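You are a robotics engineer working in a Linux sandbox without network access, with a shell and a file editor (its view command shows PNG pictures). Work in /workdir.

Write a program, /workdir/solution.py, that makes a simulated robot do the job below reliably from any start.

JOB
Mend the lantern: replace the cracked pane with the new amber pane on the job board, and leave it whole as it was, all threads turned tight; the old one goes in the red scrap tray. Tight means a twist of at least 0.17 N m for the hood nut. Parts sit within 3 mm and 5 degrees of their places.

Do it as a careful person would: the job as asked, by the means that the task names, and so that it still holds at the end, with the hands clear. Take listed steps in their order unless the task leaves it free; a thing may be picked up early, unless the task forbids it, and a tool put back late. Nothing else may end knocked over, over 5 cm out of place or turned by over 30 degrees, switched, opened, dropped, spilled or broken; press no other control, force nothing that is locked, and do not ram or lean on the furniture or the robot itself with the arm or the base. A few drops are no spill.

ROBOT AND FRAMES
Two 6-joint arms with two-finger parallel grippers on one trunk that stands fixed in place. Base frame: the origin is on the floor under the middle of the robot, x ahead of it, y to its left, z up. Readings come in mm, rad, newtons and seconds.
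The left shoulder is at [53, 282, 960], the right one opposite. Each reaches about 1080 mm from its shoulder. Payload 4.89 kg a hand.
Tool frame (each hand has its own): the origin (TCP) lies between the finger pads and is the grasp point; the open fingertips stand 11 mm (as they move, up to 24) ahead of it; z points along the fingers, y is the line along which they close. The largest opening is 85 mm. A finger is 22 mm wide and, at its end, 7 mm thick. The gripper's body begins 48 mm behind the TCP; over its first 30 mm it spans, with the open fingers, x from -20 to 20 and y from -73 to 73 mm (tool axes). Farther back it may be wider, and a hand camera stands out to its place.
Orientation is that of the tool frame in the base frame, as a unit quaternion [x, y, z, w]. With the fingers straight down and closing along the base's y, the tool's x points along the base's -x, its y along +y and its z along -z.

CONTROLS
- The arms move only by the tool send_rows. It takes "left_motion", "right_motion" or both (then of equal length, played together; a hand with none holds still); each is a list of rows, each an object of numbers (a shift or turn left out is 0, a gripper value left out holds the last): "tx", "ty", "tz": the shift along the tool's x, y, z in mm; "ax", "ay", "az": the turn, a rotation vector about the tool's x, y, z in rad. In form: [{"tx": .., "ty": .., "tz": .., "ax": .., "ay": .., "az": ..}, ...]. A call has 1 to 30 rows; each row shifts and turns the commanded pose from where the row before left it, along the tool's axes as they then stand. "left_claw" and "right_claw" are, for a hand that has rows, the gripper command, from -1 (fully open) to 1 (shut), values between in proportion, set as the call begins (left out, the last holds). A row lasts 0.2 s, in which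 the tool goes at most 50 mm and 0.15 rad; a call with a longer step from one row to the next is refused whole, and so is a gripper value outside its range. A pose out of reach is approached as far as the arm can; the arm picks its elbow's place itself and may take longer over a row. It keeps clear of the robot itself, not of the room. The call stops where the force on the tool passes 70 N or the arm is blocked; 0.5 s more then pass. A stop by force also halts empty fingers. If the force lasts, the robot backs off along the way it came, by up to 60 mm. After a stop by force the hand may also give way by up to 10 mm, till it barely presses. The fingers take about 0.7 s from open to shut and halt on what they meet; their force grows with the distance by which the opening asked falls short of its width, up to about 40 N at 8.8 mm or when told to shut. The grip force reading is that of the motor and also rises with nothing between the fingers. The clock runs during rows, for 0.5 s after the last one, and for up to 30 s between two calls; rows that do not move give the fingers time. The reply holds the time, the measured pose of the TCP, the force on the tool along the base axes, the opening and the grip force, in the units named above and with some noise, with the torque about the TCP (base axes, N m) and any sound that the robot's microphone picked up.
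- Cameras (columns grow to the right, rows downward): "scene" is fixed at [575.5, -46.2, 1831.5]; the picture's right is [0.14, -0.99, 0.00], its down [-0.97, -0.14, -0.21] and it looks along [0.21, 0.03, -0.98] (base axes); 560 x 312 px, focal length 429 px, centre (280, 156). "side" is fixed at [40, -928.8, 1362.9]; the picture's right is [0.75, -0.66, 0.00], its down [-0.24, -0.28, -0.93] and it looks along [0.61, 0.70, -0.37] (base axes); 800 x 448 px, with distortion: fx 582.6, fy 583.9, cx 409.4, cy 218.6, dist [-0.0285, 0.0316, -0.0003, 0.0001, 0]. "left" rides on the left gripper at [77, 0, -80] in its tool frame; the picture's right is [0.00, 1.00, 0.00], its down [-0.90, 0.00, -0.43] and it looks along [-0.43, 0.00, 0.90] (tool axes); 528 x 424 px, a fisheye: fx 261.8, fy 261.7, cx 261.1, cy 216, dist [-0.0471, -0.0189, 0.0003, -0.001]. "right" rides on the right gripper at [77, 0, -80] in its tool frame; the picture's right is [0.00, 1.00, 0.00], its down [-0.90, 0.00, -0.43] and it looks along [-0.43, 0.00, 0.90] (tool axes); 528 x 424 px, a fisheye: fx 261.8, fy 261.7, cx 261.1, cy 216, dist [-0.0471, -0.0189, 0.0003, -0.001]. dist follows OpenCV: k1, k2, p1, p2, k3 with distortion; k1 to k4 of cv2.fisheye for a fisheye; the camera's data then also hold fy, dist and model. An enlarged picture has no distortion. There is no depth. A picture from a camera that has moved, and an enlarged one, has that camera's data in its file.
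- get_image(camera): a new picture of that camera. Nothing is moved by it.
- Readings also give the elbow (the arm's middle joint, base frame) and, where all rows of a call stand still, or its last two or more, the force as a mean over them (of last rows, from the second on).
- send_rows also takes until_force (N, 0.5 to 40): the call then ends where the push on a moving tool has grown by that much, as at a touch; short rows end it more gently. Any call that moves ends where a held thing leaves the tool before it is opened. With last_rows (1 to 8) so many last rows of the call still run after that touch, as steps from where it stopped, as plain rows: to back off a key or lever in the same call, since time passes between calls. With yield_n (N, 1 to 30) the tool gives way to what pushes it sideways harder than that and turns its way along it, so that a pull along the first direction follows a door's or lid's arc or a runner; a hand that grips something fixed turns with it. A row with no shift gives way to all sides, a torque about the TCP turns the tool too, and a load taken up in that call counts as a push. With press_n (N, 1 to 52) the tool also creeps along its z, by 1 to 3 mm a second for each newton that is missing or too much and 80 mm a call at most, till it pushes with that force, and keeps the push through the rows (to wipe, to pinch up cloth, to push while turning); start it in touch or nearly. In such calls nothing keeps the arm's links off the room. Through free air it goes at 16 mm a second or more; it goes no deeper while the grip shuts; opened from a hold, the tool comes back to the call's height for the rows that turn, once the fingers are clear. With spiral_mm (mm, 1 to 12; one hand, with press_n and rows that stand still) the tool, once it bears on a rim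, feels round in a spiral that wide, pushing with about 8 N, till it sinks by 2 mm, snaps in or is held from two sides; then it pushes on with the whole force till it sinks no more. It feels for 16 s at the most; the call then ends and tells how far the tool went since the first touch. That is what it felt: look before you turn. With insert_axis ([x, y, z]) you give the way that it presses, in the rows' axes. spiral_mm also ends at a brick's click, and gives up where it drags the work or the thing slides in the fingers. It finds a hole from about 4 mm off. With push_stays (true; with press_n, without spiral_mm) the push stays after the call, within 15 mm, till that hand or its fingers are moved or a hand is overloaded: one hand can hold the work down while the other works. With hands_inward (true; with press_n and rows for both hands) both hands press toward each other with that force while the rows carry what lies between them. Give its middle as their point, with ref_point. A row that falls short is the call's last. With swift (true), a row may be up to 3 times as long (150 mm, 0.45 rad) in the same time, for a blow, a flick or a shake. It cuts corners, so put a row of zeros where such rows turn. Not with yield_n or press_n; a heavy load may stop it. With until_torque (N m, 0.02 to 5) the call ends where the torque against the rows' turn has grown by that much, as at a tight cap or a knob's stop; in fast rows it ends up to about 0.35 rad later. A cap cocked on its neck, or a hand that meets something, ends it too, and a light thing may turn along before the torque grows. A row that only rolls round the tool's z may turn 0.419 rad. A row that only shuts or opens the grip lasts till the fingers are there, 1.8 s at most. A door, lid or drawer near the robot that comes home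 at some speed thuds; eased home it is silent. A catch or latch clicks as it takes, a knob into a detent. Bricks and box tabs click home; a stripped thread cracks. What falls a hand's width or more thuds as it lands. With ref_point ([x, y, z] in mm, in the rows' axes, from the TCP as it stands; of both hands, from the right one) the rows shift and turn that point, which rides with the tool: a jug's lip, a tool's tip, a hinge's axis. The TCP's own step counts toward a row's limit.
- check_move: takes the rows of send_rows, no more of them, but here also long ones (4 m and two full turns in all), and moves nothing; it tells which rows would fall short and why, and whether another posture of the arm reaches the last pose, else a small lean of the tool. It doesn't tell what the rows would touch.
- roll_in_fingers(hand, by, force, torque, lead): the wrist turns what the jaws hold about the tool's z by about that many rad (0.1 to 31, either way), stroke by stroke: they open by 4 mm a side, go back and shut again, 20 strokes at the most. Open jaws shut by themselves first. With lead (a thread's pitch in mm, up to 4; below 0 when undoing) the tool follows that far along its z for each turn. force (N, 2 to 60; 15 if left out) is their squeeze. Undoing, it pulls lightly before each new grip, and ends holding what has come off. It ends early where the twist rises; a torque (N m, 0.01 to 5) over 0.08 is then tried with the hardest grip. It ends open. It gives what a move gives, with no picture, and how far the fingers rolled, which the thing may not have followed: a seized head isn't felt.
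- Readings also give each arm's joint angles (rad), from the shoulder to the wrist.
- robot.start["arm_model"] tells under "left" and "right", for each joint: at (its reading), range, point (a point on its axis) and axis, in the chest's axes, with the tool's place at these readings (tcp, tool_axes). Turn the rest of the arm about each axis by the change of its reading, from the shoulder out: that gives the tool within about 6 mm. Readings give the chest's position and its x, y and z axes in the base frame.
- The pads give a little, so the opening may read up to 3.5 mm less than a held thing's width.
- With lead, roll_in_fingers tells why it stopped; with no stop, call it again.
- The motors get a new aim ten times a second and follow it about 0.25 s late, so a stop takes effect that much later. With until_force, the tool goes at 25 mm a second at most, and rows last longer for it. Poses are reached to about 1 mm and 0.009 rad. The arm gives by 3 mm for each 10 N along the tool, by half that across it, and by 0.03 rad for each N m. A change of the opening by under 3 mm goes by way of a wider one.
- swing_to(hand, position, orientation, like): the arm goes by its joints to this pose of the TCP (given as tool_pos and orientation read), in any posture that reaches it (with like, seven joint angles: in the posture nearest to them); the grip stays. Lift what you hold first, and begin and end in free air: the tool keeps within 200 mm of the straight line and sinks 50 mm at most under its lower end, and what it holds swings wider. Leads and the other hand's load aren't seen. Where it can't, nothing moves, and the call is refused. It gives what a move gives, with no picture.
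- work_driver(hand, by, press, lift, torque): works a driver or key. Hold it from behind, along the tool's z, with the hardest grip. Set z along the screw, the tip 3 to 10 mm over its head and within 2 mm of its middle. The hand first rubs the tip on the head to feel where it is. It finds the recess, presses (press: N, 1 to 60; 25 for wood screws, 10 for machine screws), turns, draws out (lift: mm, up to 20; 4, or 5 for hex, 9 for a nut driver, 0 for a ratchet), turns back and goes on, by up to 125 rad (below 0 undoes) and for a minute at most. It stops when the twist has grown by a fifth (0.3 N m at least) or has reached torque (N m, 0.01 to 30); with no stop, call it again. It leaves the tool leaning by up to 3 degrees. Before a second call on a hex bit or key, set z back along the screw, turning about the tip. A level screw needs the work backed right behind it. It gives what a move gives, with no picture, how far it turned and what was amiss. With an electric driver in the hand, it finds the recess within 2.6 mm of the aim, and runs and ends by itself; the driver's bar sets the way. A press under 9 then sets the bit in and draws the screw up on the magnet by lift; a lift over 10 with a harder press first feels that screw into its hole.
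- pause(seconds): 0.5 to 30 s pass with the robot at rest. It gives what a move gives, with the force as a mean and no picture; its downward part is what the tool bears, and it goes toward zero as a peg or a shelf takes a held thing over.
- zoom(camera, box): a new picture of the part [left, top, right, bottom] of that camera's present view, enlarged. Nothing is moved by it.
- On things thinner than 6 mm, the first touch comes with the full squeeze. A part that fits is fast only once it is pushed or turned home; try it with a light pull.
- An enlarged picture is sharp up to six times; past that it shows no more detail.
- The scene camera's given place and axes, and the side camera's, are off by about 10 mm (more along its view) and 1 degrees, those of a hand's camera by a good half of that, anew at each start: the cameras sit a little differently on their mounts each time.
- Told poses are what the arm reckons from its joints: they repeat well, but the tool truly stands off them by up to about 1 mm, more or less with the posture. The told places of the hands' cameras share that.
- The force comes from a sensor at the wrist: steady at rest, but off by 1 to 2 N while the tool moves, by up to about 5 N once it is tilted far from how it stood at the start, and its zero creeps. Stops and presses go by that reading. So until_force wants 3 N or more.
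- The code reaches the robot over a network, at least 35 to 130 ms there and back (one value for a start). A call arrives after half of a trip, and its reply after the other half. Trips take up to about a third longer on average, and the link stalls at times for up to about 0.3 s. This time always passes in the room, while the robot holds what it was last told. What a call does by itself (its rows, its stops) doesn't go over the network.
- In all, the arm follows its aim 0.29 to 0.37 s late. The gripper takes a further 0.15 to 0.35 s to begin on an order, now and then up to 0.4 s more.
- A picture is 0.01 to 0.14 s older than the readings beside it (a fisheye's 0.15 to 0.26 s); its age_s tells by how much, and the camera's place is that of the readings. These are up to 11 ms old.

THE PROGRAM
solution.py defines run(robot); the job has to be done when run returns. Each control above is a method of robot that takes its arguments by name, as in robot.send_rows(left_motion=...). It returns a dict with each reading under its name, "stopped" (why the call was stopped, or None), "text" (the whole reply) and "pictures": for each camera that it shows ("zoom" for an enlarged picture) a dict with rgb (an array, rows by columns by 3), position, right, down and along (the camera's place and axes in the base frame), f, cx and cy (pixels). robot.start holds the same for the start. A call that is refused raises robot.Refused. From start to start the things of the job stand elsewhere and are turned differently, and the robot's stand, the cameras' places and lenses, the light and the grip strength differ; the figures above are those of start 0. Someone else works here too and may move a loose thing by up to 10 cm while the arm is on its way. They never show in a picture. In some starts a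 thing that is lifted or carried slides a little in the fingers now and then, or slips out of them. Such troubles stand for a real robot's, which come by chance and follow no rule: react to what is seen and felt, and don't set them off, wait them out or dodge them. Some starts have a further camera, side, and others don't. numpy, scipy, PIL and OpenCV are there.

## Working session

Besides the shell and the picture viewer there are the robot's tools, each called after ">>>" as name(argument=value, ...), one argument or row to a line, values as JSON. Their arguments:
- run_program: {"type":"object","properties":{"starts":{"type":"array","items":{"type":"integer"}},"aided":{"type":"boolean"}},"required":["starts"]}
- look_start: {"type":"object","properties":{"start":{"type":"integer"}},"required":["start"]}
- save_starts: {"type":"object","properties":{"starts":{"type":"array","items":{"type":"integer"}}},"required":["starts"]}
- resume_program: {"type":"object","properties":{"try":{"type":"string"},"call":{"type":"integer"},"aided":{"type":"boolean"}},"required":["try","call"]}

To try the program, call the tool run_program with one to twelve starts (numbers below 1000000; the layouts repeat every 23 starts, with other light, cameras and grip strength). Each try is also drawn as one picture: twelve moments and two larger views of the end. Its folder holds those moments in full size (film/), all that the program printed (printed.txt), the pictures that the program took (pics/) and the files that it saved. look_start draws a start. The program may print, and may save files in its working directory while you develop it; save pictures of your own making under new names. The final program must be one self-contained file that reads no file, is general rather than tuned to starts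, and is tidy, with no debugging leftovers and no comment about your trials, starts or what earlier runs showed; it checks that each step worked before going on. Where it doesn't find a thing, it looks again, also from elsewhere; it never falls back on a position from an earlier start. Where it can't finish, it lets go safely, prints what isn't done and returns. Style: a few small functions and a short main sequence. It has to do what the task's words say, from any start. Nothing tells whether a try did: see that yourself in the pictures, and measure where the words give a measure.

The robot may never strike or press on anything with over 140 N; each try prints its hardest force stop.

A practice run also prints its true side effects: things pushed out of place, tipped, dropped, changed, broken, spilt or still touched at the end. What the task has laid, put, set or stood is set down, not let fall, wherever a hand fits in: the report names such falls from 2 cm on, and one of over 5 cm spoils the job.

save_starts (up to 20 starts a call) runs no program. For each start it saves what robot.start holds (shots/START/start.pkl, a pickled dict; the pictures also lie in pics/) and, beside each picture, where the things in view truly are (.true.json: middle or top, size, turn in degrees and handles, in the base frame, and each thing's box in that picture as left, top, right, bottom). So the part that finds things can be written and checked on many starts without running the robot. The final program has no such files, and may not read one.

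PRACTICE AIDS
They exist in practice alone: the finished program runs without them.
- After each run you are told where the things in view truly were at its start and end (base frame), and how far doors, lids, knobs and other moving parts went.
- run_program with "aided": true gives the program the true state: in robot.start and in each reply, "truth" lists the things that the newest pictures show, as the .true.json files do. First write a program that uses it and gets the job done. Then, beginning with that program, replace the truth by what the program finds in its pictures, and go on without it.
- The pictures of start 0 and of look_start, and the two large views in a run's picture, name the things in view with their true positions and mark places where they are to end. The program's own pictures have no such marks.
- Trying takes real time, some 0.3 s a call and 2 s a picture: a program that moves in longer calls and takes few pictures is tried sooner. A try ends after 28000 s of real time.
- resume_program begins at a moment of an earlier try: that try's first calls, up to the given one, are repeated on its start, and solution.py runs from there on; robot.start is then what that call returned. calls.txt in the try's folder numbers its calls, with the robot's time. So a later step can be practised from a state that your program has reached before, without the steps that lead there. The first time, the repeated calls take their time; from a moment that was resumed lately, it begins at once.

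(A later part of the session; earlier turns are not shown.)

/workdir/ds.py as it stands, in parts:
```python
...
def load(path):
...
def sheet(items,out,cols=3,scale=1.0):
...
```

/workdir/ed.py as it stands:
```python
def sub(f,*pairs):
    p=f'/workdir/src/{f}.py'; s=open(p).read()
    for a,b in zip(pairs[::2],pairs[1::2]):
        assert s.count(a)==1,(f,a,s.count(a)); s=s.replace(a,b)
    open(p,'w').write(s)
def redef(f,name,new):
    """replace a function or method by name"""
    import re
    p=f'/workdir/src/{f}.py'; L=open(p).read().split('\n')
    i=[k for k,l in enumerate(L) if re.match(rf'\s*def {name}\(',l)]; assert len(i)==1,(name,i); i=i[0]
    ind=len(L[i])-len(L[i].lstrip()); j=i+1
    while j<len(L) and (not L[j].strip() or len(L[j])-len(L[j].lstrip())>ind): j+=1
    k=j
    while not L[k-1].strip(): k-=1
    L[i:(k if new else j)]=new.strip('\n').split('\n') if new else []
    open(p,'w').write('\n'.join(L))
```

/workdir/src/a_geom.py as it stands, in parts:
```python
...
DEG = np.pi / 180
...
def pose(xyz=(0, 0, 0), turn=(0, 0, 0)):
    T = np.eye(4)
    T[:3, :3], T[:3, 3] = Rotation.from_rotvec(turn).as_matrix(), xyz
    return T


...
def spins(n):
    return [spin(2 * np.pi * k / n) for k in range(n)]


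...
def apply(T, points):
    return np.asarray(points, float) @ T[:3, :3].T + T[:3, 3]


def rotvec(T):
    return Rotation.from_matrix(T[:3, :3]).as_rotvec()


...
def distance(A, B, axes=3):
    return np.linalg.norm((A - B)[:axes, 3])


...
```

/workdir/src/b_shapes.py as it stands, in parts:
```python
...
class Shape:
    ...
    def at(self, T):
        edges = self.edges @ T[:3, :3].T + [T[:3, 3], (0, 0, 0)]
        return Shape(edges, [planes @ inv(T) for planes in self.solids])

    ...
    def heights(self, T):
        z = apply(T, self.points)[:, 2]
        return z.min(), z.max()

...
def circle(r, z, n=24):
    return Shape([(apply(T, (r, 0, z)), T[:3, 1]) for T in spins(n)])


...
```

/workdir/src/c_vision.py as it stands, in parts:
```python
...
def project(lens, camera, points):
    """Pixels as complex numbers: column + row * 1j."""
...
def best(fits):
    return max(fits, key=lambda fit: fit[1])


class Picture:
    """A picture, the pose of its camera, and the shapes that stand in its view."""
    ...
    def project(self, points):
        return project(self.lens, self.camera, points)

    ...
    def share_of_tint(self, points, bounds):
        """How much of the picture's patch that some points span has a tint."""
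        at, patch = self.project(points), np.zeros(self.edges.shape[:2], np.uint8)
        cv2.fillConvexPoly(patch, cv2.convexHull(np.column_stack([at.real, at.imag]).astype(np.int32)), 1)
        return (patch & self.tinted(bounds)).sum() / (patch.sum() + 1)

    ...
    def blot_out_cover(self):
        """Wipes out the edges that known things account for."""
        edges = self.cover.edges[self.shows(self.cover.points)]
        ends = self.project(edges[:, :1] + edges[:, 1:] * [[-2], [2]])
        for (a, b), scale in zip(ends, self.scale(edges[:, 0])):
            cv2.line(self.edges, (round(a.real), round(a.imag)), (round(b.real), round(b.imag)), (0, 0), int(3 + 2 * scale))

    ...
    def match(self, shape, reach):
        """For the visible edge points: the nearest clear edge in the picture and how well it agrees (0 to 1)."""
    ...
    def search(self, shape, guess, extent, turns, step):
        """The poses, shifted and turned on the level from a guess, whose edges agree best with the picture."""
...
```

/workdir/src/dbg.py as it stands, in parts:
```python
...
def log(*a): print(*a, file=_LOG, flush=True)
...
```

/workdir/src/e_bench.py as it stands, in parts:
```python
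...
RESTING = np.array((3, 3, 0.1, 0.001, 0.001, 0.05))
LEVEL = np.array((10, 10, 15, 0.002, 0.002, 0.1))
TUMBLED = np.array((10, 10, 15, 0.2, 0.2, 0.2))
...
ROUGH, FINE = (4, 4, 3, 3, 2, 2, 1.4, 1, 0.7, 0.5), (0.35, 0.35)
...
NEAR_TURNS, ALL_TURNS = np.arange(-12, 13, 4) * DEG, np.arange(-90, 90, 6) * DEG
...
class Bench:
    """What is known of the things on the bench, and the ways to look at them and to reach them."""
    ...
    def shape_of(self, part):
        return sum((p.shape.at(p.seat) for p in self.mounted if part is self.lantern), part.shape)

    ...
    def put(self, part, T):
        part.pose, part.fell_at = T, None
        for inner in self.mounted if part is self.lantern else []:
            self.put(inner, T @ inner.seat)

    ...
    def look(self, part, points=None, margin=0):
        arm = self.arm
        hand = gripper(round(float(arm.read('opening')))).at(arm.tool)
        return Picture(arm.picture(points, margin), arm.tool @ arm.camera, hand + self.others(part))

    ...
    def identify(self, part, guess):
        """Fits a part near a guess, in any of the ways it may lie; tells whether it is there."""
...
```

```bash
cd /workdir; cat pv.py; cat ds.py; cat vt.py; cat lg.sh; cat st.py; ls runs | tail -30; nproc
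```

```text
"""pv.py run:n:name ... draws the fitted pose (as of the next picture) on picture n"""
from vt import *
SH={'lantern':FRAME+CLOSED,'near nut':NUT,'far nut':NUT,'hood':HOOD,'keeper':KEEPER,'cracked pane':PANE,'new pane':PANE,'scrap tray':TRAY}
ims=[]; cache_={}
for a in sys.argv[1:]:
    run,n,*name=a.split(':'); n=int(n)
    D=cache_.setdefault(run,None) or load('runs/'+run); cache_[run]=D
    d=D[n-1]; p=Picture(d['pic'],d['tool']@d['camera'],gripper(round(d['opening'])).at(d['tool']))
    im=d['pic']['rgb']
    if name:
        nm=[k for k in SH if name[0] in k][0]; T=D[min(n,len(D)-1)]['poses'][nm]
        if T is not None: im=draw(p,SH[nm],T)
    ims.append((a,cv2.resize(im,None,fx=480/im.shape[1],fy=480/im.shape[1],interpolation=cv2.INTER_AREA)))
sheet(ims,'v/a.png',min(3,len(ims)))
import pickle, numpy as np, cv2
def load(path):
    out=[]
    with open(path if path.endswith('.pkl') else path+'/data.pkl','rb') as f:
        while True:
            try: d=pickle.load(f)
            except EOFError: break
            d['pic']['rgb']=cv2.imdecode(np.frombuffer(d['pic'].pop('png'),np.uint8),1)
            out.append(d)
    return out
def sheet(items,out,cols=3,scale=1.0):
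    ims=[]
    for lab,im in items:
        im=cv2.resize(np.ascontiguousarray(im[...,::-1]),None,fx=scale,fy=scale,interpolation=cv2.INTER_AREA if scale<1 else cv2.INTER_CUBIC)
        cv2.putText(im,str(lab),(4,16),0,0.55,(0,255,0),1,cv2.LINE_AA); ims.append(im)
    h=max(i.shape[0] for i in ims); w=max(i.shape[1] for i in ims)
    rows=(len(ims)+cols-1)//cols
    S=np.zeros((rows*h,cols*w,3),np.uint8)
    for k,im in enumerate(ims): S[k//cols*h:k//cols*h+im.shape[0],k%cols*w:k%cols*w+im.shape[1]]=im
    cv2.imwrite(out,S)
import sys, time, glob, pickle, os
for _f in ('a_geom','b_shapes','c_vision'): exec(open(f'/workdir/src/{_f}.py').read())
from ds import *
np.set_printoptions(suppress=True, precision=2, linewidth=200)
SEAT=np.eye(4); SEAT[:3]=np.column_stack([(0,1,0),(-0.9026,0,-0.4305),(-0.4305,0,0.9026),(77,0,-80)])
def pic(d, cam, cover=None):
    return Picture(d['pic'], d['tool']@cam, gripper(d['opening']).at(d['tool'])+(cover or Shape()))
def draw(p, shape, T, scale=1, reach=0.35):
    im=cv2.resize(p.lens['rgb'],None,fx=scale,fy=scale,interpolation=cv2.INTER_CUBIC)
    m=p.match(shape.at(T),reach)
    if m:
        for a,w in zip(p.project(m.points),m.weights):
            c=(0,255,0) if w>0.4 else (0,120,255)
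            cv2.circle(im,(int(((a.real+0.5)*scale-0.5)*16),int(((a.imag+0.5)*scale-0.5)*16)),14,c,-1,cv2.LINE_AA,4)
    return im
def truths(d,name):
    return [t for t in d['truth'] or [] if t['name']==name]
def tpose(t):
    c=t.get('centre',t.get('top')); z=t['foot_top_z'][0] if 'centre' in t else c[2]-4
    return pose((c[0],c[1],z),(0,0,(t['yaw']+90)*DEG))
def show(T): return np.r_[T[:3,3],rotvec(T)/DEG]
RUNS=sorted(glob.glob('/workdir/runs/01[567]_*'))
def best(c): return max(c,key=lambda r:r[1])
def calib(D,arm,n=3):
    V=[d for d in D if d['tag']=='overview' and d['arm']==arm]+[d for d in D if d['tag']=='calib' and d['arm']==arm][:n]
    F0=lifted(tpose(truths(V[1],'lantern hood')[0]),-142)
    cam=SEAT; pts=np.array([(x,y,146.) for x in(-60,60) for y in (-60,60)])
    G=[F0]
    for d in V:
        p=pic(d,cam); G.append(best(p.fit(CLOSED,c,(10,10,20,.01,.01,.1),reaches=(4,4,3,3,2,2,1.4,1,.7,.5,.35)) for c in p.search(CLOSED,G[-1],(30,30),np.arange(-1,2)*3*DEG,3)[:2])[0])
    G=G[1:]
    for it in range(2):
        C=[apply(inv(d['tool']@cam)@g,pts) for d,g in zip(V,G)]
        def res(x):
            M=pose(x[:3],x[3:6]/100); T=pose((x[6],x[7],755),(0,0,x[8]/100))
            return np.r_[np.concatenate([(apply(d['tool']@SEAT@M,c)-apply(T,pts)).ravel() for d,c in zip(V,C)]),x[:3]/50,x[3:6]/5]
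        r=least_squares(res,[0,0,0,0,0,0,*F0[:2,3],0]); x=r.x
        cam=SEAT@pose(x[:3],x[3:6]/100); F=pose((x[6],x[7],755),(0,0,x[8]/100))
        G=[pic(d,cam).fit(CLOSED,F,(3,3,5,.01,.01,.03),pose(apply(F,(0,0,146))),reaches=(1.4,1,.7,.5,.35,.35))[0] for d in V]
    return cam,F
def cams(run,D):
    f=run+'/cams.pkl'
    if not os.path.exists(f): pickle.dump({a:calib(D,a) for a in('left','right')},open(f,'wb'))
    return pickle.load(open(f,'rb'))
#!/bin/bash
# lg.sh run [from] [to]: condensed log
grep -v '^    [lr] ' /workdir/runs/$1/log.txt | grep -v '^  (' | grep -v 'pull False' | cut -c1-${W:-190} | sed -n "/${2:-.}/,/${3:-ZZZ}/p"
import sys,glob,re,collections,numpy as np
S=collections.defaultdict(list); T=collections.Counter()
for pat in sys.argv[1:]:
  for f in sorted(glob.glob(f'runs/{pat}*/log.txt')):
    step=''; held=0
    for l in open(f):
        if l.startswith('=='): step=l[3:].strip()
        m=re.match(r'  (sight|identify) (.*?) (True|False) #\d+ ([\d.]+)',l)
        if m: S[m[1],m[2].replace('near ','').replace('far ',''),m[3]].append(float(m[4]))
        m=re.match(r'  (held) (.*?) #\d+ ([\d.]+)',l)
        if m: S[m[1],m[2],''].append(float(m[3]))
        m=re.match(r'  (stud) #\d+ ([\d.]+)',l)
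        if m: S[m[1],step,''].append(float(m[2]))
        m=re.match(r'  cal #\d+ ([\d.]+).* ([\d.]+)$',l)
        if m: S['cal','score',''].append(float(m[1])); S['cal','res',''].append(float(m[2]))
        m=re.match(r'  \(tint ([\d.]+)',l)
        if m: S['tint','',''].append(float(m[1]))
        if l.startswith('TROUBLE'): T[step,l[8:70].strip()]+=1
for k,v in sorted(S.items()): print(*k,len(v),np.percentile(v,[0,5,50,100]).round(2))
for k,v in T.items(): print(v,k)
019_start3
019_start7
020_start1
020_start17
020_start3
020_start7
021_start0
021_start1
021_start10
021_start11
021_start12
021_start2
021_start20
021_start4
021_start5
021_start6
021_start8
021_start9
022_start40
022_start41
022_start42
022_start43
022_start44
022_start45
022_start46
022_start47
022_start48
022_start49
022_start53
022_start55
2
```

```bash
cd /workdir; W=170 ./lg.sh 022_start48 2>/dev/null | grep -v "^    " | tail -150
```

```text
  identify hood True #60 0.85 0.85 0.80 0.46 [ 707.2  312.1  755.1    0.    -0.1 -179.9] -> [ 707.   312.1  755.1    0.1   -0.1 -179.9] 
  plan hood ('left', (0, 10), (1, 10), array([825.9,  -0.6, 897.2,  -0.2,   0. ,   0.8]))
  identify lantern True #61 0.72 0.72 0.69 0.36 [825.9  -1.2 755.2  -0.2   0.    0.8] -> [825.7  -1.1 755.1  -0.3  -0.    0.8] 
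  stud #62 0.76 0.73 0.36 [774.36  48.14 900.9 ] [-0.7 -0.7  0. ]
  stud #63 0.72 0.70 0.36 [875.9  -50.78 901.38] [-0.5 -1.   0. ]
  sight hood True #64 0.81 [706.8 311.7 755.3  -0.1  -0.1   0. ] 
  held hood #65 0.64 0.64 0.64 [-0.   0.4 -0.1 -0.  -0.  -0.2] 
  identify lantern True #66 0.68 0.67 0.66 0.35 [825.1  -1.3 755.    0.    0.    0.7] -> [825.9  -0.8 755.1  -0.1  -0.1   0.6] 
  sight hood True #67 0.70 [826.1  -0.5 897.2  -0.1  -0.1   0.5] 
== screw_on near nut
  identify near nut True #68 0.95 0.87 0.84 0.52 [697.8  28.2 755.    0.    0.    0. ] -> [697.9  28.7 755.   -0.    0.    0. ] 
  identify lantern True #69 0.69 0.67 0.65 0.35 [825.9  -0.8 755.1  -0.1  -0.1   0.6] -> [825.3  -0.9 755.1  -0.2  -0.    0.6] 
  stroke left -18 150
  sight near nut True #70 0.83 [698.   28.3 755.   -0.    0.  -15. ] 
TROUBLE the fingers missed the near nut
  identify near nut False #71 0.02 0.02 0.02 0.02 [698.   28.3 755.   -0.    0.  -15. ] -> [698.   28.3 755.   -0.    0.  -15. ] 
  identify near nut True #73 0.88 0.73 0.46 0.45 [722.9 -63.1 755.    0.    0.    0. ] -> [722.8 -63.3 754.7   2.1   0.2   0. ] 
  hunt near nut True #73 0.88 0.73 0.46 0.45
  identify lantern True #74 0.66 0.66 0.60 0.32 [825.3  -0.9 755.1  -0.2  -0.    0.6] -> [825.5  -1.  755.1  -0.2  -0.    0.7] 
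  stroke left -18 150
  spot near nut 75 [-130.   30.    0.]
  plan near nut ('right', (30, 16), (30, 15), array([695.5,  29. , 755.1,   0. ,   0. ,  90. ]))
  sight near nut True #76 0.79 [722.  -61.7 754.7   1.8  -1.5  90. ] 
TROUBLE the near nut slipped out of the fingers
  identify near nut False #77 0.25 0.23 0.21 0.13 [722.  -61.7 754.7   1.8  -1.5  90. ] -> [722.  -61.7 754.7   1.8  -1.5  90. ] 
  identify near nut True #79 0.79 0.79 0.75 0.74 [694.8 -28.4 755.    0.    0.    0. ] -> [ 697.   -25.5  769.     0.  -180.     0. ] 
  hunt near nut True #79 0.79 0.79 0.75 0.74
  identify lantern True #80 0.68 0.68 0.66 0.43 [825.5  -1.  755.1  -0.2  -0.    0.7] -> [826.7  -1.2 755.1  -0.   -0.   -0. ] 
  stroke left -18 150
  spot near nut 81 [-130.   30.    0.]
  plan near nut None
  plan near nut None
  plan near nut ('right', (30, 35), (-90, 55), array([672.7,  11.8, 767.3, -69.3,  69.3,  69.3]))
  sight near nut True #82 0.82 [697.2 -25.7 769.  173.9  46.6  -0. ] 
  identify near nut False #83 0.41 0.40 0.37 0.37 [672.7  11.8 767.3 -69.3  69.3  69.3] -> [672.7  11.8 767.3 -69.3  69.3  69.3] 
  identify near nut False #85 0.71 0.69 0.50 0.45 [662.3  20.9 755.    0.    0.    0. ] -> [672.7  11.8 767.3 -69.3  69.3  69.3] 
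  identify near nut False #86 0.48 0.48 0.46 0.42 [ 992.3 -164.1  895.     0.     0.     0. ] -> [672.7  11.8 767.3 -69.3  69.3  69.3] 
  identify near nut False #87 0.43 0.41 0.35 0.35 [ 872.3 -319.1  755.     0.     0.     0. ] -> [672.7  11.8 767.3 -69.3  69.3  69.3] 
  identify near nut False #88 0.46 0.46 0.44 0.43 [ 802.3 -274.1  895.     0.     0.     0. ] -> [672.7  11.8 767.3 -69.3  69.3  69.3] 
  hunt near nut False #88 0.46 0.46 0.44 0.43
  identify near nut True #90 0.78 0.78 0.78 0.43 [661.7  21.1 755.    0.    0.    0. ] -> [657.8  15.6 767.2 -47.1  80.8  47.1] 
  hunt near nut True #90 0.78 0.78 0.78 0.43
  identify lantern True #91 0.70 0.69 0.69 0.43 [826.7  -1.2 755.1  -0.   -0.   -0. ] -> [826.5  -1.2 755.1   0.   -0.   -0.1] 
  stroke left -18 150
  spot near nut 92 [-118.   30.    0.]
  plan near nut None
  plan near nut None
  plan near nut ('left', (-119, 0), (0, 0), array([ 713.5,   56.8,  767.3, -127.3,    0. ,  127.3]))
  sight near nut True #93 0.73 [656.8  15.3 767.2 -46.8  80.9  46.8] 
  identify near nut False #94 0.45 0.42 0.42 0.39 [ 713.5   56.8  767.3 -127.3    0.   127.3] -> [ 713.5   56.8  767.3 -127.3    0.   127.3] 
  identify near nut True #96 0.76 0.75 0.74 0.58 [710.7  61.5 755.    0.    0.    0. ] -> [ 714.3   56.7  767.2  127.     0.5 -127.1] 
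  hunt near nut True #96 0.76 0.75 0.74 0.58
  identify lantern True #97 0.71 0.70 0.64 0.37 [826.5  -1.2 755.1   0.   -0.   -0.1] -> [825.3  -0.8 755.2  -0.1   0.    0.6] 
  stroke left -18 150
  spot near nut 98 [-130.   14.    0.]
  plan near nut ('left', (0, 35), (-105, 55), array([695.3,  13.2, 755.2,   0. ,   0. ,   0. ]))
  sight near nut True #99 0.83 [713.3  56.9 767.2 -80.1 -61.6  80.2] 
  identify near nut True #100 0.91 0.88 0.85 0.51 [695.3  13.2 755.2   0.    0.    0. ] -> [695.3  14.8 755.   -0.    0.    0. ] 
  identify lantern True #101 0.68 0.67 0.62 0.34 [825.3  -0.8 755.2  -0.1   0.    0.6] -> [825.6  -0.8 755.1  -0.1   0.    0.6] 
  stroke left -18 150
  sight near nut True #102 0.87 [695.1  14.  755.   -0.    0.  -15. ] 
TROUBLE the near nut slipped out of the fingers
  identify near nut False #103 0.02 0.02 0.02 0.02 [695.1  14.  755.   -0.    0.  -15. ] -> [695.1  14.  755.   -0.    0.  -15. ] 
  identify near nut False #105 0.23 0.22 0.21 0.18 [ 822.9 -284.2  755.     0.     0.     0. ] -> [695.1  14.  755.   -0.    0.  -15. ] 
  identify near nut False #106 0.30 0.30 0.29 0.24 [ 712.9 -164.2  895.     0.     0.     0. ] -> [695.1  14.  755.   -0.    0.  -15. ] 
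  identify near nut False #107 0.34 0.30 0.29 0.29 [ 717.9 -184.2  895.     0.     0.     0. ] -> [695.1  14.  755.   -0.    0.  -15. ] 
  hunt near nut False #107 0.34 0.30 0.29 0.29
  identify near nut False #109 0.00 0.00 0.00 0.00 [778.8 -78.1 895.    0.    0.    0. ] -> [695.1  14.  755.   -0.    0.  -15. ] 
  identify near nut False #110 0.00 0.00 0.00 0.00 [803.8 -78.1 895.    0.    0.    0. ] -> [695.1  14.  755.   -0.    0.  -15. ] 
  identify near nut False #111 0.33 0.33 0.30 0.29 [858.8 226.9 755.    0.    0.    0. ] -> [695.1  14.  755.   -0.    0.  -15. ] 
  identify near nut False #112 0.34 0.29 0.26 0.24 [858.8 176.9 755.    0.    0.    0. ] -> [695.1  14.  755.   -0.    0.  -15. ] 
  hunt near nut False #112 0.34 0.29 0.26 0.24
  identify near nut False #114 0.29 0.28 0.26 0.25 [ 814.  -298.3  755.     0.     0.     0. ] -> [695.1  14.  755.   -0.    0.  -15. ] 
  identify near nut False #115 0.34 0.28 0.27 0.26 [ 719.  -188.3  895.     0.     0.     0. ] -> [695.1  14.  755.   -0.    0.  -15. ] 
  identify near nut False #116 0.30 0.29 0.28 0.26 [ 714.  -168.3  895.     0.     0.     0. ] -> [695.1  14.  755.   -0.    0.  -15. ] 
  identify near nut False #117 0.20 0.18 0.18 0.18 [854.  226.7 755.    0.    0.    0. ] -> [695.1  14.  755.   -0.    0.  -15. ] 
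  hunt near nut False #117 0.20 0.18 0.18 0.18
  identify near nut False #119 0.48 0.47 0.46 0.41 [ 911.1 -194.2  755.     0.     0.     0. ] -> [695.1  14.  755.   -0.    0.  -15. ] 
  identify near nut False #120 0.50 0.49 0.49 0.44 [ 991.1 -164.2  895.     0.     0.     0. ] -> [695.1  14.  755.   -0.    0.  -15. ] 
  identify near nut False #121 0.60 0.54 0.51 0.48 [ 966.1 -234.2  895.     0.     0.     0. ] -> [695.1  14.  755.   -0.    0.  -15. ] 
  identify near nut False #122 0.46 0.39 0.38 0.37 [ 871.1 -319.2  755.     0.     0.     0. ] -> [695.1  14.  755.   -0.    0.  -15. ] 
  hunt near nut False #122 0.46 0.39 0.38 0.37
  identify near nut False #124 0.52 0.39 0.37 0.36 [ 860.4 -344.3  755.     0.     0.     0. ] -> [695.1  14.  755.   -0.    0.  -15. ] 
  identify near nut False #125 0.47 0.46 0.44 0.43 [ 870.4 -319.3  755.     0.     0.     0. ] -> [695.1  14.  755.   -0.    0.  -15. ] 
  identify near nut False #126 0.45 0.44 0.44 0.44 [ 845.4 -274.3  755.     0.     0.     0. ] -> [695.1  14.  755.   -0.    0.  -15. ] 
  identify near nut False #127 0.50 0.47 0.46 0.45 [ 750.4 -309.3  895.     0.     0.     0. ] -> [695.1  14.  755.   -0.    0.  -15. ] 
  hunt near nut False #127 0.50 0.47 0.46 0.45
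  identify near nut False #129 0.33 0.33 0.31 0.30 [854.6 227.  755.    0.    0.    0. ] -> [695.1  14.  755.   -0.    0.  -15. ] 
  identify near nut False #130 0.26 0.25 0.24 0.23 [854.6 177.  755.    0.    0.    0. ] -> [695.1  14.  755.   -0.    0.  -15. ] 
  hunt near nut False #130 0.26 0.25 0.24 0.23
TROUBLE cannot find the near nut
  identify near nut False #131 0.02 0.02 0.02 0.02 [695.1  14.  755.   -0.    0.  -15. ] -> [695.1  14.  755.   -0.    0.  -15. ] 
  identify near nut False #133 0.23 0.21 0.21 0.20 [ 827.8 -283.2  755.     0.     0.     0. ] -> [695.1  14.  755.   -0.    0.  -15. ] 
  identify near nut False #134 0.34 0.31 0.31 0.28 [ 717.8 -183.2  895.     0.     0.     0. ] -> [695.1  14.  755.   -0.    0.  -15. ] 
  identify near nut False #135 0.28 0.27 0.26 0.26 [ 712.8 -163.2  895.     0.     0.     0. ] -> [695.1  14.  755.   -0.    0.  -15. ] 
  hunt near nut False #135 0.28 0.27 0.26 0.26
  identify near nut False #137 0.32 0.29 0.27 0.26 [858.7 226.9 755.    0.    0.    0. ] -> [695.1  14.  755.   -0.    0.  -15. ] 
  identify near nut False #138 0.00 0.00 0.00 0.00 [778.7 -78.1 895.    0.    0.    0. ] -> [695.1  14.  755.   -0.    0.  -15. ] 
  identify near nut False #139 0.28 0.27 0.27 0.25 [858.7 176.9 755.    0.    0.    0. ] -> [695.1  14.  755.   -0.    0.  -15. ] 
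  identify near nut False #140 0.00 0.00 0.00 0.00 [803.7 -78.1 895.    0.    0.    0. ] -> [695.1  14.  755.   -0.    0.  -15. ] 
  hunt near nut False #140 0.00 0.00 0.00 0.00
  identify near nut False #142 0.30 0.26 0.26 0.25 [ 817.8 -298.   755.     0.     0.     0. ] -> [695.1  14.  755.   -0.    0.  -15. ] 
  identify near nut False #143 0.28 0.27 0.25 0.24 [ 712.8 -168.   895.     0.     0.     0. ] -> [695.1  14.  755.   -0.    0.  -15. ] 
  identify near nut False #144 0.37 0.31 0.28 0.27 [ 717.8 -188.   895.     0.     0.     0. ] -> [695.1  14.  755.   -0.    0.  -15. ] 
  identify near nut False #145 0.18 0.18 0.16 0.16 [852.8 227.  755.    0.    0.    0. ] -> [695.1  14.  755.   -0.    0.  -15. ] 
  hunt near nut False #145 0.18 0.18 0.16 0.16
  identify near nut False #147 0.51 0.50 0.49 0.48 [ 910.8 -194.3  755.     0.     0.     0. ] -> [695.1  14.  755.   -0.    0.  -15. ] 
  identify near nut False #148 0.51 0.50 0.49 0.44 [ 990.8 -164.3  895.     0.     0.     0. ] -> [695.1  14.  755.   -0.    0.  -15. ] 
  identify near nut False #149 0.60 0.51 0.49 0.45 [ 925.8 -224.3  895.     0.     0.     0. ] -> [695.1  14.  755.   -0.    0.  -15. ] 
  identify near nut False #150 0.48 0.41 0.39 0.38 [ 870.8 -319.3  755.     0.     0.     0. ] -> [695.1  14.  755.   -0.    0.  -15. ] 
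  hunt near nut False #150 0.48 0.41 0.39 0.38
  identify near nut False #152 0.44 0.43 0.40 0.37 [ 845.6 -273.9  755.     0.     0.     0. ] -> [695.1  14.  755.   -0.    0.  -15. ] 
  identify near nut False #153 0.45 0.43 0.41 0.37 [ 855.6 -343.9  755.     0.     0.     0. ] -> [695.1  14.  755.   -0.    0.  -15. ] 
  identify near nut False #154 0.59 0.51 0.51 0.50 [ 915.6 -373.9  895.     0.     0.     0. ] -> [695.1  14.  755.   -0.    0.  -15. ] 
  identify near nut False #155 0.48 0.48 0.47 0.46 [ 870.6 -318.9  755.     0.     0.     0. ] -> [695.1  14.  755.   -0.    0.  -15. ] 
  hunt near nut False #155 0.48 0.48 0.47 0.46
  identify near nut False #157 0.30 0.27 0.26 0.24 [858.8 226.9 755.    0.    0.    0. ] -> [695.1  14.  755.   -0.    0.  -15. ] 
  identify near nut False #158 0.35 0.29 0.28 0.25 [853.8 176.9 755.    0.    0.    0. ] -> [695.1  14.  755.   -0.    0.  -15. ] 
  identify near nut False #159 0.71 0.69 0.69 0.60 [753.8 166.9 895.    0.    0.    0. ] -> [695.1  14.  755.   -0.    0.  -15. ] 
  hunt near nut False #159 0.71 0.69 0.69 0.60
TROUBLE cannot find the near nut
  identify near nut False #160 0.02 0.02 0.02 0.02 [695.1  14.  755.   -0.    0.  -15. ] -> [695.1  14.  755.   -0.    0.  -15. ] 
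  identify near nut False #162 0.19 0.18 0.18 0.18 [ 823.4 -277.8  755.     0.     0.     0. ] -> [695.1  14.  755.   -0.    0.  -15. ] 
  identify near nut False #163 0.26 0.26 0.26 0.25 [ 713.4 -162.8  895.     0.     0.     0. ] -> [695.1  14.  755.   -0.    0.  -15. ] 
  hunt near nut False #163 0.26 0.26 0.26 0.25
  identify near nut False #165 0.00 0.00 0.00 0.00 [779.4 -76.8 895.    0.    0.    0. ] -> [695.1  14.  755.   -0.    0.  -15. ] 
  identify near nut False #166 0.34 0.27 0.27 0.26 [859.4 223.2 755.    0.    0.    0. ] -> [695.1  14.  755.   -0.    0.  -15. ] 
  identify near nut False #167 0.35 0.32 0.32 0.27 [859.4 178.2 755.    0.    0.    0. ] -> [695.1  14.  755.   -0.    0.  -15. ] 
  identify near nut False #168 0.36 0.30 0.30 0.24 [859.4 208.2 755.    0.    0.    0. ] -> [695.1  14.  755.   -0.    0.  -15. ] 
  hunt near nut False #168 0.36 0.30 0.30 0.24
  identify near nut False #170 0.24 0.20 0.19 0.19 [ 813.3 -296.6  755.     0.     0.     0. ] -> [695.1  14.  755.   -0.    0.  -15. ] 
  identify near nut False #171 0.25 0.20 0.18 0.17 [ 818.3 -276.6  755.     0.     0.     0. ] -> [695.1  14.  755.   -0.    0.  -15. ] 
  identify near nut False #172 0.29 0.27 0.27 0.27 [ 713.3 -171.6  895.     0.     0.     0. ] -> [695.1  14.  755.   -0.    0.  -15. ] 
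  hunt near nut False #172 0.29 0.27 0.27 0.27
  identify near nut False #174 0.54 0.49 0.48 0.47 [ 906.1 -194.2  755.     0.     0.     0. ] -> [695.1  14.  755.   -0.    0.  -15. ] 
  identify near nut False #175 0.49 0.48 0.48 0.48 [ 991.1 -164.2  895.     0.     0.     0. ] -> [695.1  14.  755.   -0.    0.  -15. ] 
  identify near nut False #176 0.44 0.44 0.41 0.40 [ 871.1 -319.2  755.     0.     0.     0. ] -> [695.1  14.  755.   -0.    0.  -15. ] 
  identify near nut False #177 0.42 0.41 0.39 0.38 [ 831.1 -334.2  755.     0.     0.     0. ] -> [695.1  14.  755.   -0.    0.  -15. ] 
  hunt near nut False #177 0.42 0.41 0.39 0.38
  identify near nut False #179 0.43 0.42 0.39 0.38 [ 845.6 -274.5  755.     0.     0.     0. ] -> [695.1  14.  755.   -0.    0.  -15. ] 
  identify near nut False #180 0.47 0.46 0.45 0.43 [ 870.6 -319.5  755.     0.     0.     0. ] -> [695.1  14.  755.   -0.    0.  -15. ] 
  identify near nut False #181 0.53 0.50 0.50 0.46 [ 950.6 -274.5  895.     0.     0.     0. ] -> [695.1  14.  755.   -0.    0.  -15. ] 
  identify near nut False #182 0.48 0.47 0.45 0.44 [ 865.6 -289.5  755.     0.     0.     0. ] -> [695.1  14.  755.   -0.    0.  -15. ] 
  hunt near nut False #182 0.48 0.47 0.45 0.44
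  identify near nut False #184 0.32 0.31 0.31 0.28 [854.7 227.9 755.    0.    0.    0. ] -> [695.1  14.  755.   -0.    0.  -15. ] 
  identify near nut False #185 0.26 0.25 0.24 0.23 [854.7 177.9 755.    0.    0.    0. ] -> [695.1  14.  755.   -0.    0.  -15. ] 
  identify near nut False #186 0.31 0.31 0.30 0.28 [879.7 227.9 755.    0.    0.    0. ] -> [695.1  14.  755.   -0.    0.  -15. ] 
  hunt near nut False #186 0.31 0.31 0.30 0.28
TROUBLE cannot find the near nut
TROUBLE giving up
```

```bash
cd /workdir; cat > rp.py <<'E'
"""replays identify calls of recorded runs with the present source"""
import sys,re,glob,time,os
for _f in ('a_geom','b_shapes','c_vision','d_arm','e_bench','f_job'): exec(open(f'/workdir/src/{_f}.py').read())
from ds import *
np.set_printoptions(suppress=True, precision=1, linewidth=200)
def show(T): return np.r_[T[:3,3],rotvec(T)/DEG]
class FakeArm:
    def __init__(s,*a): s.part=None
    def read(s,k): return s.opening
    def picture(s,*a): return s.pic
Arm=FakeArm
def bench_at(d):
    b=Bench(None); a=b.arm; a.opening,a.pic,a.tool,a.camera=d['opening'],d['pic'],d['tool'],d['camera']
    b.board=d['board']; P={p.name:p for p in b.things}
    b.mounted=[P[n] for n in d['mounted']]
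    for n,p in P.items(): p.pose=d['poses'][n]
    return b,P
def calls(run):
    for l in open(run+'/log.txt'):
        m=re.match(r'  identify (.*?) (True|False) #(\d+) ([\d.]+).*?\[(.*?)\] -> (?:\[(.*?)\])?',l)
        if m:
            v=np.array(m[5].split(),float); r=np.array(m[6].split(),float) if m[6] else None
            yield m[1],m[2]=='True',int(m[3]),float(m[4]),pose(v[:3],v[3:]*DEG),r
def draw(p, shape, T, scale=1, reach=0.35):
    im=cv2.resize(p.lens['rgb'],None,fx=scale,fy=scale,interpolation=cv2.INTER_CUBIC)
    m=p.match(shape.at(T),reach)
    if m:
        for a,w in zip(p.project(m.points),m.weights):
            c=(0,255,0) if w>0.4 else (0,120,255)
            cv2.circle(im,(int(((a.real+0.5)*scale-0.5)*16),int(((a.imag+0.5)*scale-0.5)*16)),24,c,-1,cv2.LINE_AA,4)
    return im
SC=[]
_fit=Picture.fit
def _f(s,*a,**k):
    r=_fit(s,*a,**k); SC.append(r); return r
Picture.fit=_f
TI=[]
_ti=Picture.share_of_tint
def _t(s,*a):
    r=_ti(s,*a); TI.append(r); return r
Picture.share_of_tint=_t
if __name__=='__main__':
    name=sys.argv[2]; only=[int(x) for x in sys.argv[3:]]; ims=[]
    for run in sorted(glob.glob('runs/'+sys.argv[1])):
        D=load(run)
        for nm,ok,n,sc,g,r in calls(run):
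            if name not in nm or only and n not in only: continue
            b,P=bench_at(D[n-1]); SC.clear(); TI.clear(); t=time.time(); p=P[nm]
            new=b.identify(p,g)
            T=p.pose if new else best(SC)[0]
            c=apply(T,p.shape.points).mean(0)
            diff=np.linalg.norm(c-apply(pose(r[:3],r[3:]*DEG),p.shape.points).mean(0)) if ok and new else 0
            if only or new!=ok or diff>1.5 or os.environ.get('ALL'):
                print(run[5:],n,nm,ok,sc,'->',new,f'{best(SC)[1]:.2f} last {SC[-1][1]:.2f}',show(T),'diff',round(diff,1),'tint',np.round(TI,2),f'{time.time()-t:.1f}s')
                im=draw(b.look(p),p.shape,T); ims.append((f'{run[5:]} {n} {new}',cv2.resize(im,None,fx=320/max(im.shape[:2]),fy=320/max(im.shape[:2]),interpolation=cv2.INTER_AREA)))
    if ims: sheet(ims[:20],'v/a.png',min(5,len(ims)))
E
python3 rp.py 022_start48 nut 83 85 94 119 121 147 149 159 174 90 96 79
```

```text
022_start48 79 near nut True 0.79 -> True 0.79 last 0.74 [ 697.   -25.5  769.     0.  -180.     0. ] diff 0.1 tint [0.8] 0.5s
022_start48 83 near nut False 0.41 -> False 0.46 last 0.32 [658.8  26.  766.6  -0.  176.   -4.3] diff 0 tint [] 0.5s
022_start48 85 near nut False 0.71 -> False 0.71 last 0.26 [657.2  19.2 763.  -46.1  80.   47.1] diff 0 tint [] 0.4s
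022_start48 90 near nut True 0.78 -> True 0.78 last 0.78 [657.8  15.6 767.2 -47.1  80.8  47.1] diff 0.1 tint [0.9] 0.4s
022_start48 94 near nut False 0.45 -> False 0.43 last 0.34 [708.8  56.6 756.5 -69.8  69.1  69.6] diff 0 tint [] 0.4s
022_start48 96 near nut True 0.76 -> True 0.76 last 0.76 [ 714.3   56.7  767.2  127.     0.5 -127.1] diff 0.0 tint [0.9] 0.4s
022_start48 119 near nut False 0.48 -> False 0.50 last 0.45 [ 909.5 -195.2  752.7   -2.2   -3.4    0. ] diff 0 tint [] 0.3s
022_start48 121 near nut False 0.6 -> False 0.56 last 0.46 [ 966.7 -233.3  897.9   -2.8   -4.3   -0. ] diff 0 tint [] 0.4s
022_start48 147 near nut False 0.51 -> False 0.51 last 0.44 [ 906.3 -195.6  757.5    0.    -0.    -0. ] diff 0 tint [] 0.3s
022_start48 149 near nut False 0.6 -> False 0.55 last 0.35 [ 929.  -237.1  906.    72.9   66.7  -73.1] diff 0 tint [] 0.5s
022_start48 159 near nut False 0.71 -> False 0.69 last 0.19 [735.6 139.7 898.7 -18.   88.7  18.1] diff 0 tint [0.] 0.4s
022_start48 174 near nut False 0.54 -> True 0.60 last 0.13 [ 910.9 -194.3  749.     0.3    5.7    0. ] diff 0 tint [0.6] 0.4s
```

View /workdir/v/a.png

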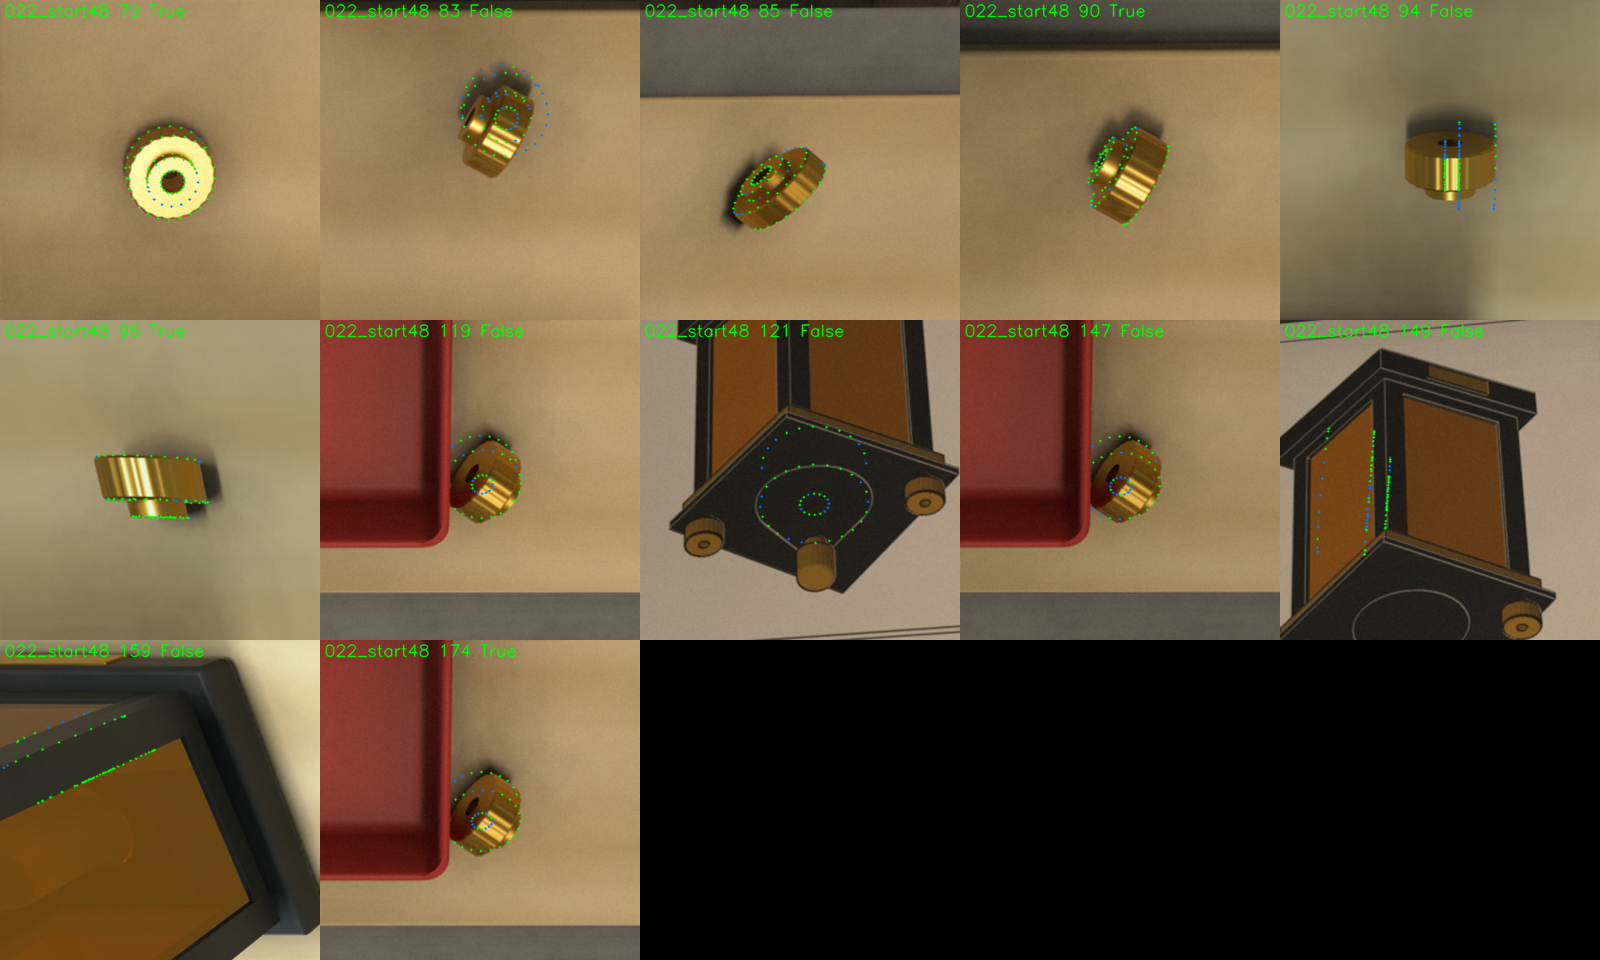

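```bash
cd /workdir; cp -r src old/src_022; cat > e17.py <<'E'
from ed import *
redef('e_bench','identify','''
    def grounded(self, picture, part, T, score):
        """Slides a fit along the line of sight onto the board, unless it may lie on something else."""
        shape = self.shape_of(part)
        afloat, ray = min(T[2, 3], shape.heights(T)[0]) - self.board, apply(T, shape.points).mean(0) - picture.eye
        if afloat < 7 or part.seat is None:
            return picture.fit(shape, pose(-afloat * ray / ray[2]) @ T, RESTING)
        return T, score if afloat < 35 or distance(T, self.lantern.pose, 2) < 110 else 0

    def identify(self, part, guess):
        """Fits a part near a guess, in any of the ways it may lie; tells whether it is there."""
        shape = self.shape_of(part)
        picture = self.look(part, apply(guess, shape.points), 20)
        picture.blot_out_cover()
        guesses = [guess, *picture.search(shape, guess, (15, 15), NEAR_TURNS, 3)]
        if part in self.nuts:
            ground = pose((*apply(guess, (0, 0, 9))[:2], shape.heights(guess)[0]))
            upright, on_rim, upturned = part.rests
            for rest in upright, upturned, *(T @ on_rim for T in spins(18)):
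                guesses += picture.search(shape, ground @ rest, (18, 18), [0], 2)[:1]

        def fits(doubt):
            for T in guesses:
                fit = picture.fit(shape, T, doubt, reaches=ROUGH[2:] + FINE)
                yield self.grounded(picture, part, *fit) if self.board else fit

        T, score = best(fits(LEVEL))
        if part.parking:
            T, score = best([(T, score), *((T, score - 0.1) for T, score in fits(TUMBLED))])
        if score < part.enough or part.tint and picture.share_of_tint(apply(T, shape.points), part.tint) < 0.15:
            return False
        self.put(part, T)
        return True
''')
E
python3 e17.py; sed -i 's/{best(SC)\[1\]:.2f} last {SC\[-1\]\[1\]:.2f}/{best(SC)[1]:.2f}/' rp.py; python3 rp.py 022_start48 nut 83 85 94 119 121 147 149 159 174 90 96 79
```

```text
022_start48 79 near nut True 0.79 -> True 0.81 [ 696.9  -25.6  769.     0.  -180.     0. ] diff 0.1 tint [0.8] 2.2s
022_start48 83 near nut False 0.41 -> True 0.82 [658.   15.7 767.2 -47.3  80.7  47.3] diff 0 tint [0.9] 2.2s
022_start48 85 near nut False 0.71 -> True 0.71 [657.8  16.2 767.2 -46.1  81.2  46.1] diff 0 tint [0.8] 1.9s
022_start48 90 near nut True 0.78 -> True 0.79 [657.7  15.6 767.2 -47.1  80.8  47.1] diff 0.1 tint [0.9] 2.0s
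022_start48 94 near nut False 0.45 -> True 0.78 [ 712.9   58.2  767.2  126.6    1.5 -126.6] diff 0 tint [0.9] 2.2s
022_start48 96 near nut True 0.76 -> True 0.70 [ 714.3   58.6  767.2  127.2    0.2 -127.2] diff 2.0 tint [0.8] 2.1s
022_start48 119 near nut False 0.48 -> True 0.75 [ 912.7 -186.8  767.2   94.9   48.2  -94.9] diff 0 tint [0.7] 2.1s
022_start48 121 near nut False 0.6 -> False 0.67 [ 953.7 -259.9  903.9  -70.8   76.2   63.7] diff 0 tint [] 1.4s
022_start48 147 near nut False 0.51 -> True 0.75 [ 913.1 -187.2  767.2   98.2   44.8  -98.2] diff 0 tint [0.7] 2.0s
022_start48 149 near nut False 0.6 -> False 0.71 [ 929.  -207.5  907.7   65.5   69.5  -67.4] diff 0 tint [] 1.4s
022_start48 159 near nut False 0.71 -> False 0.87 [737.3 135.8 903.4 -18.4  88.8  18.4] diff 0 tint [] 1.4s
022_start48 174 near nut False 0.54 -> True 0.74 [ 912.5 -186.7  767.2   94.9   48.2  -94.9] diff 0 tint [0.7] 2.0s
```

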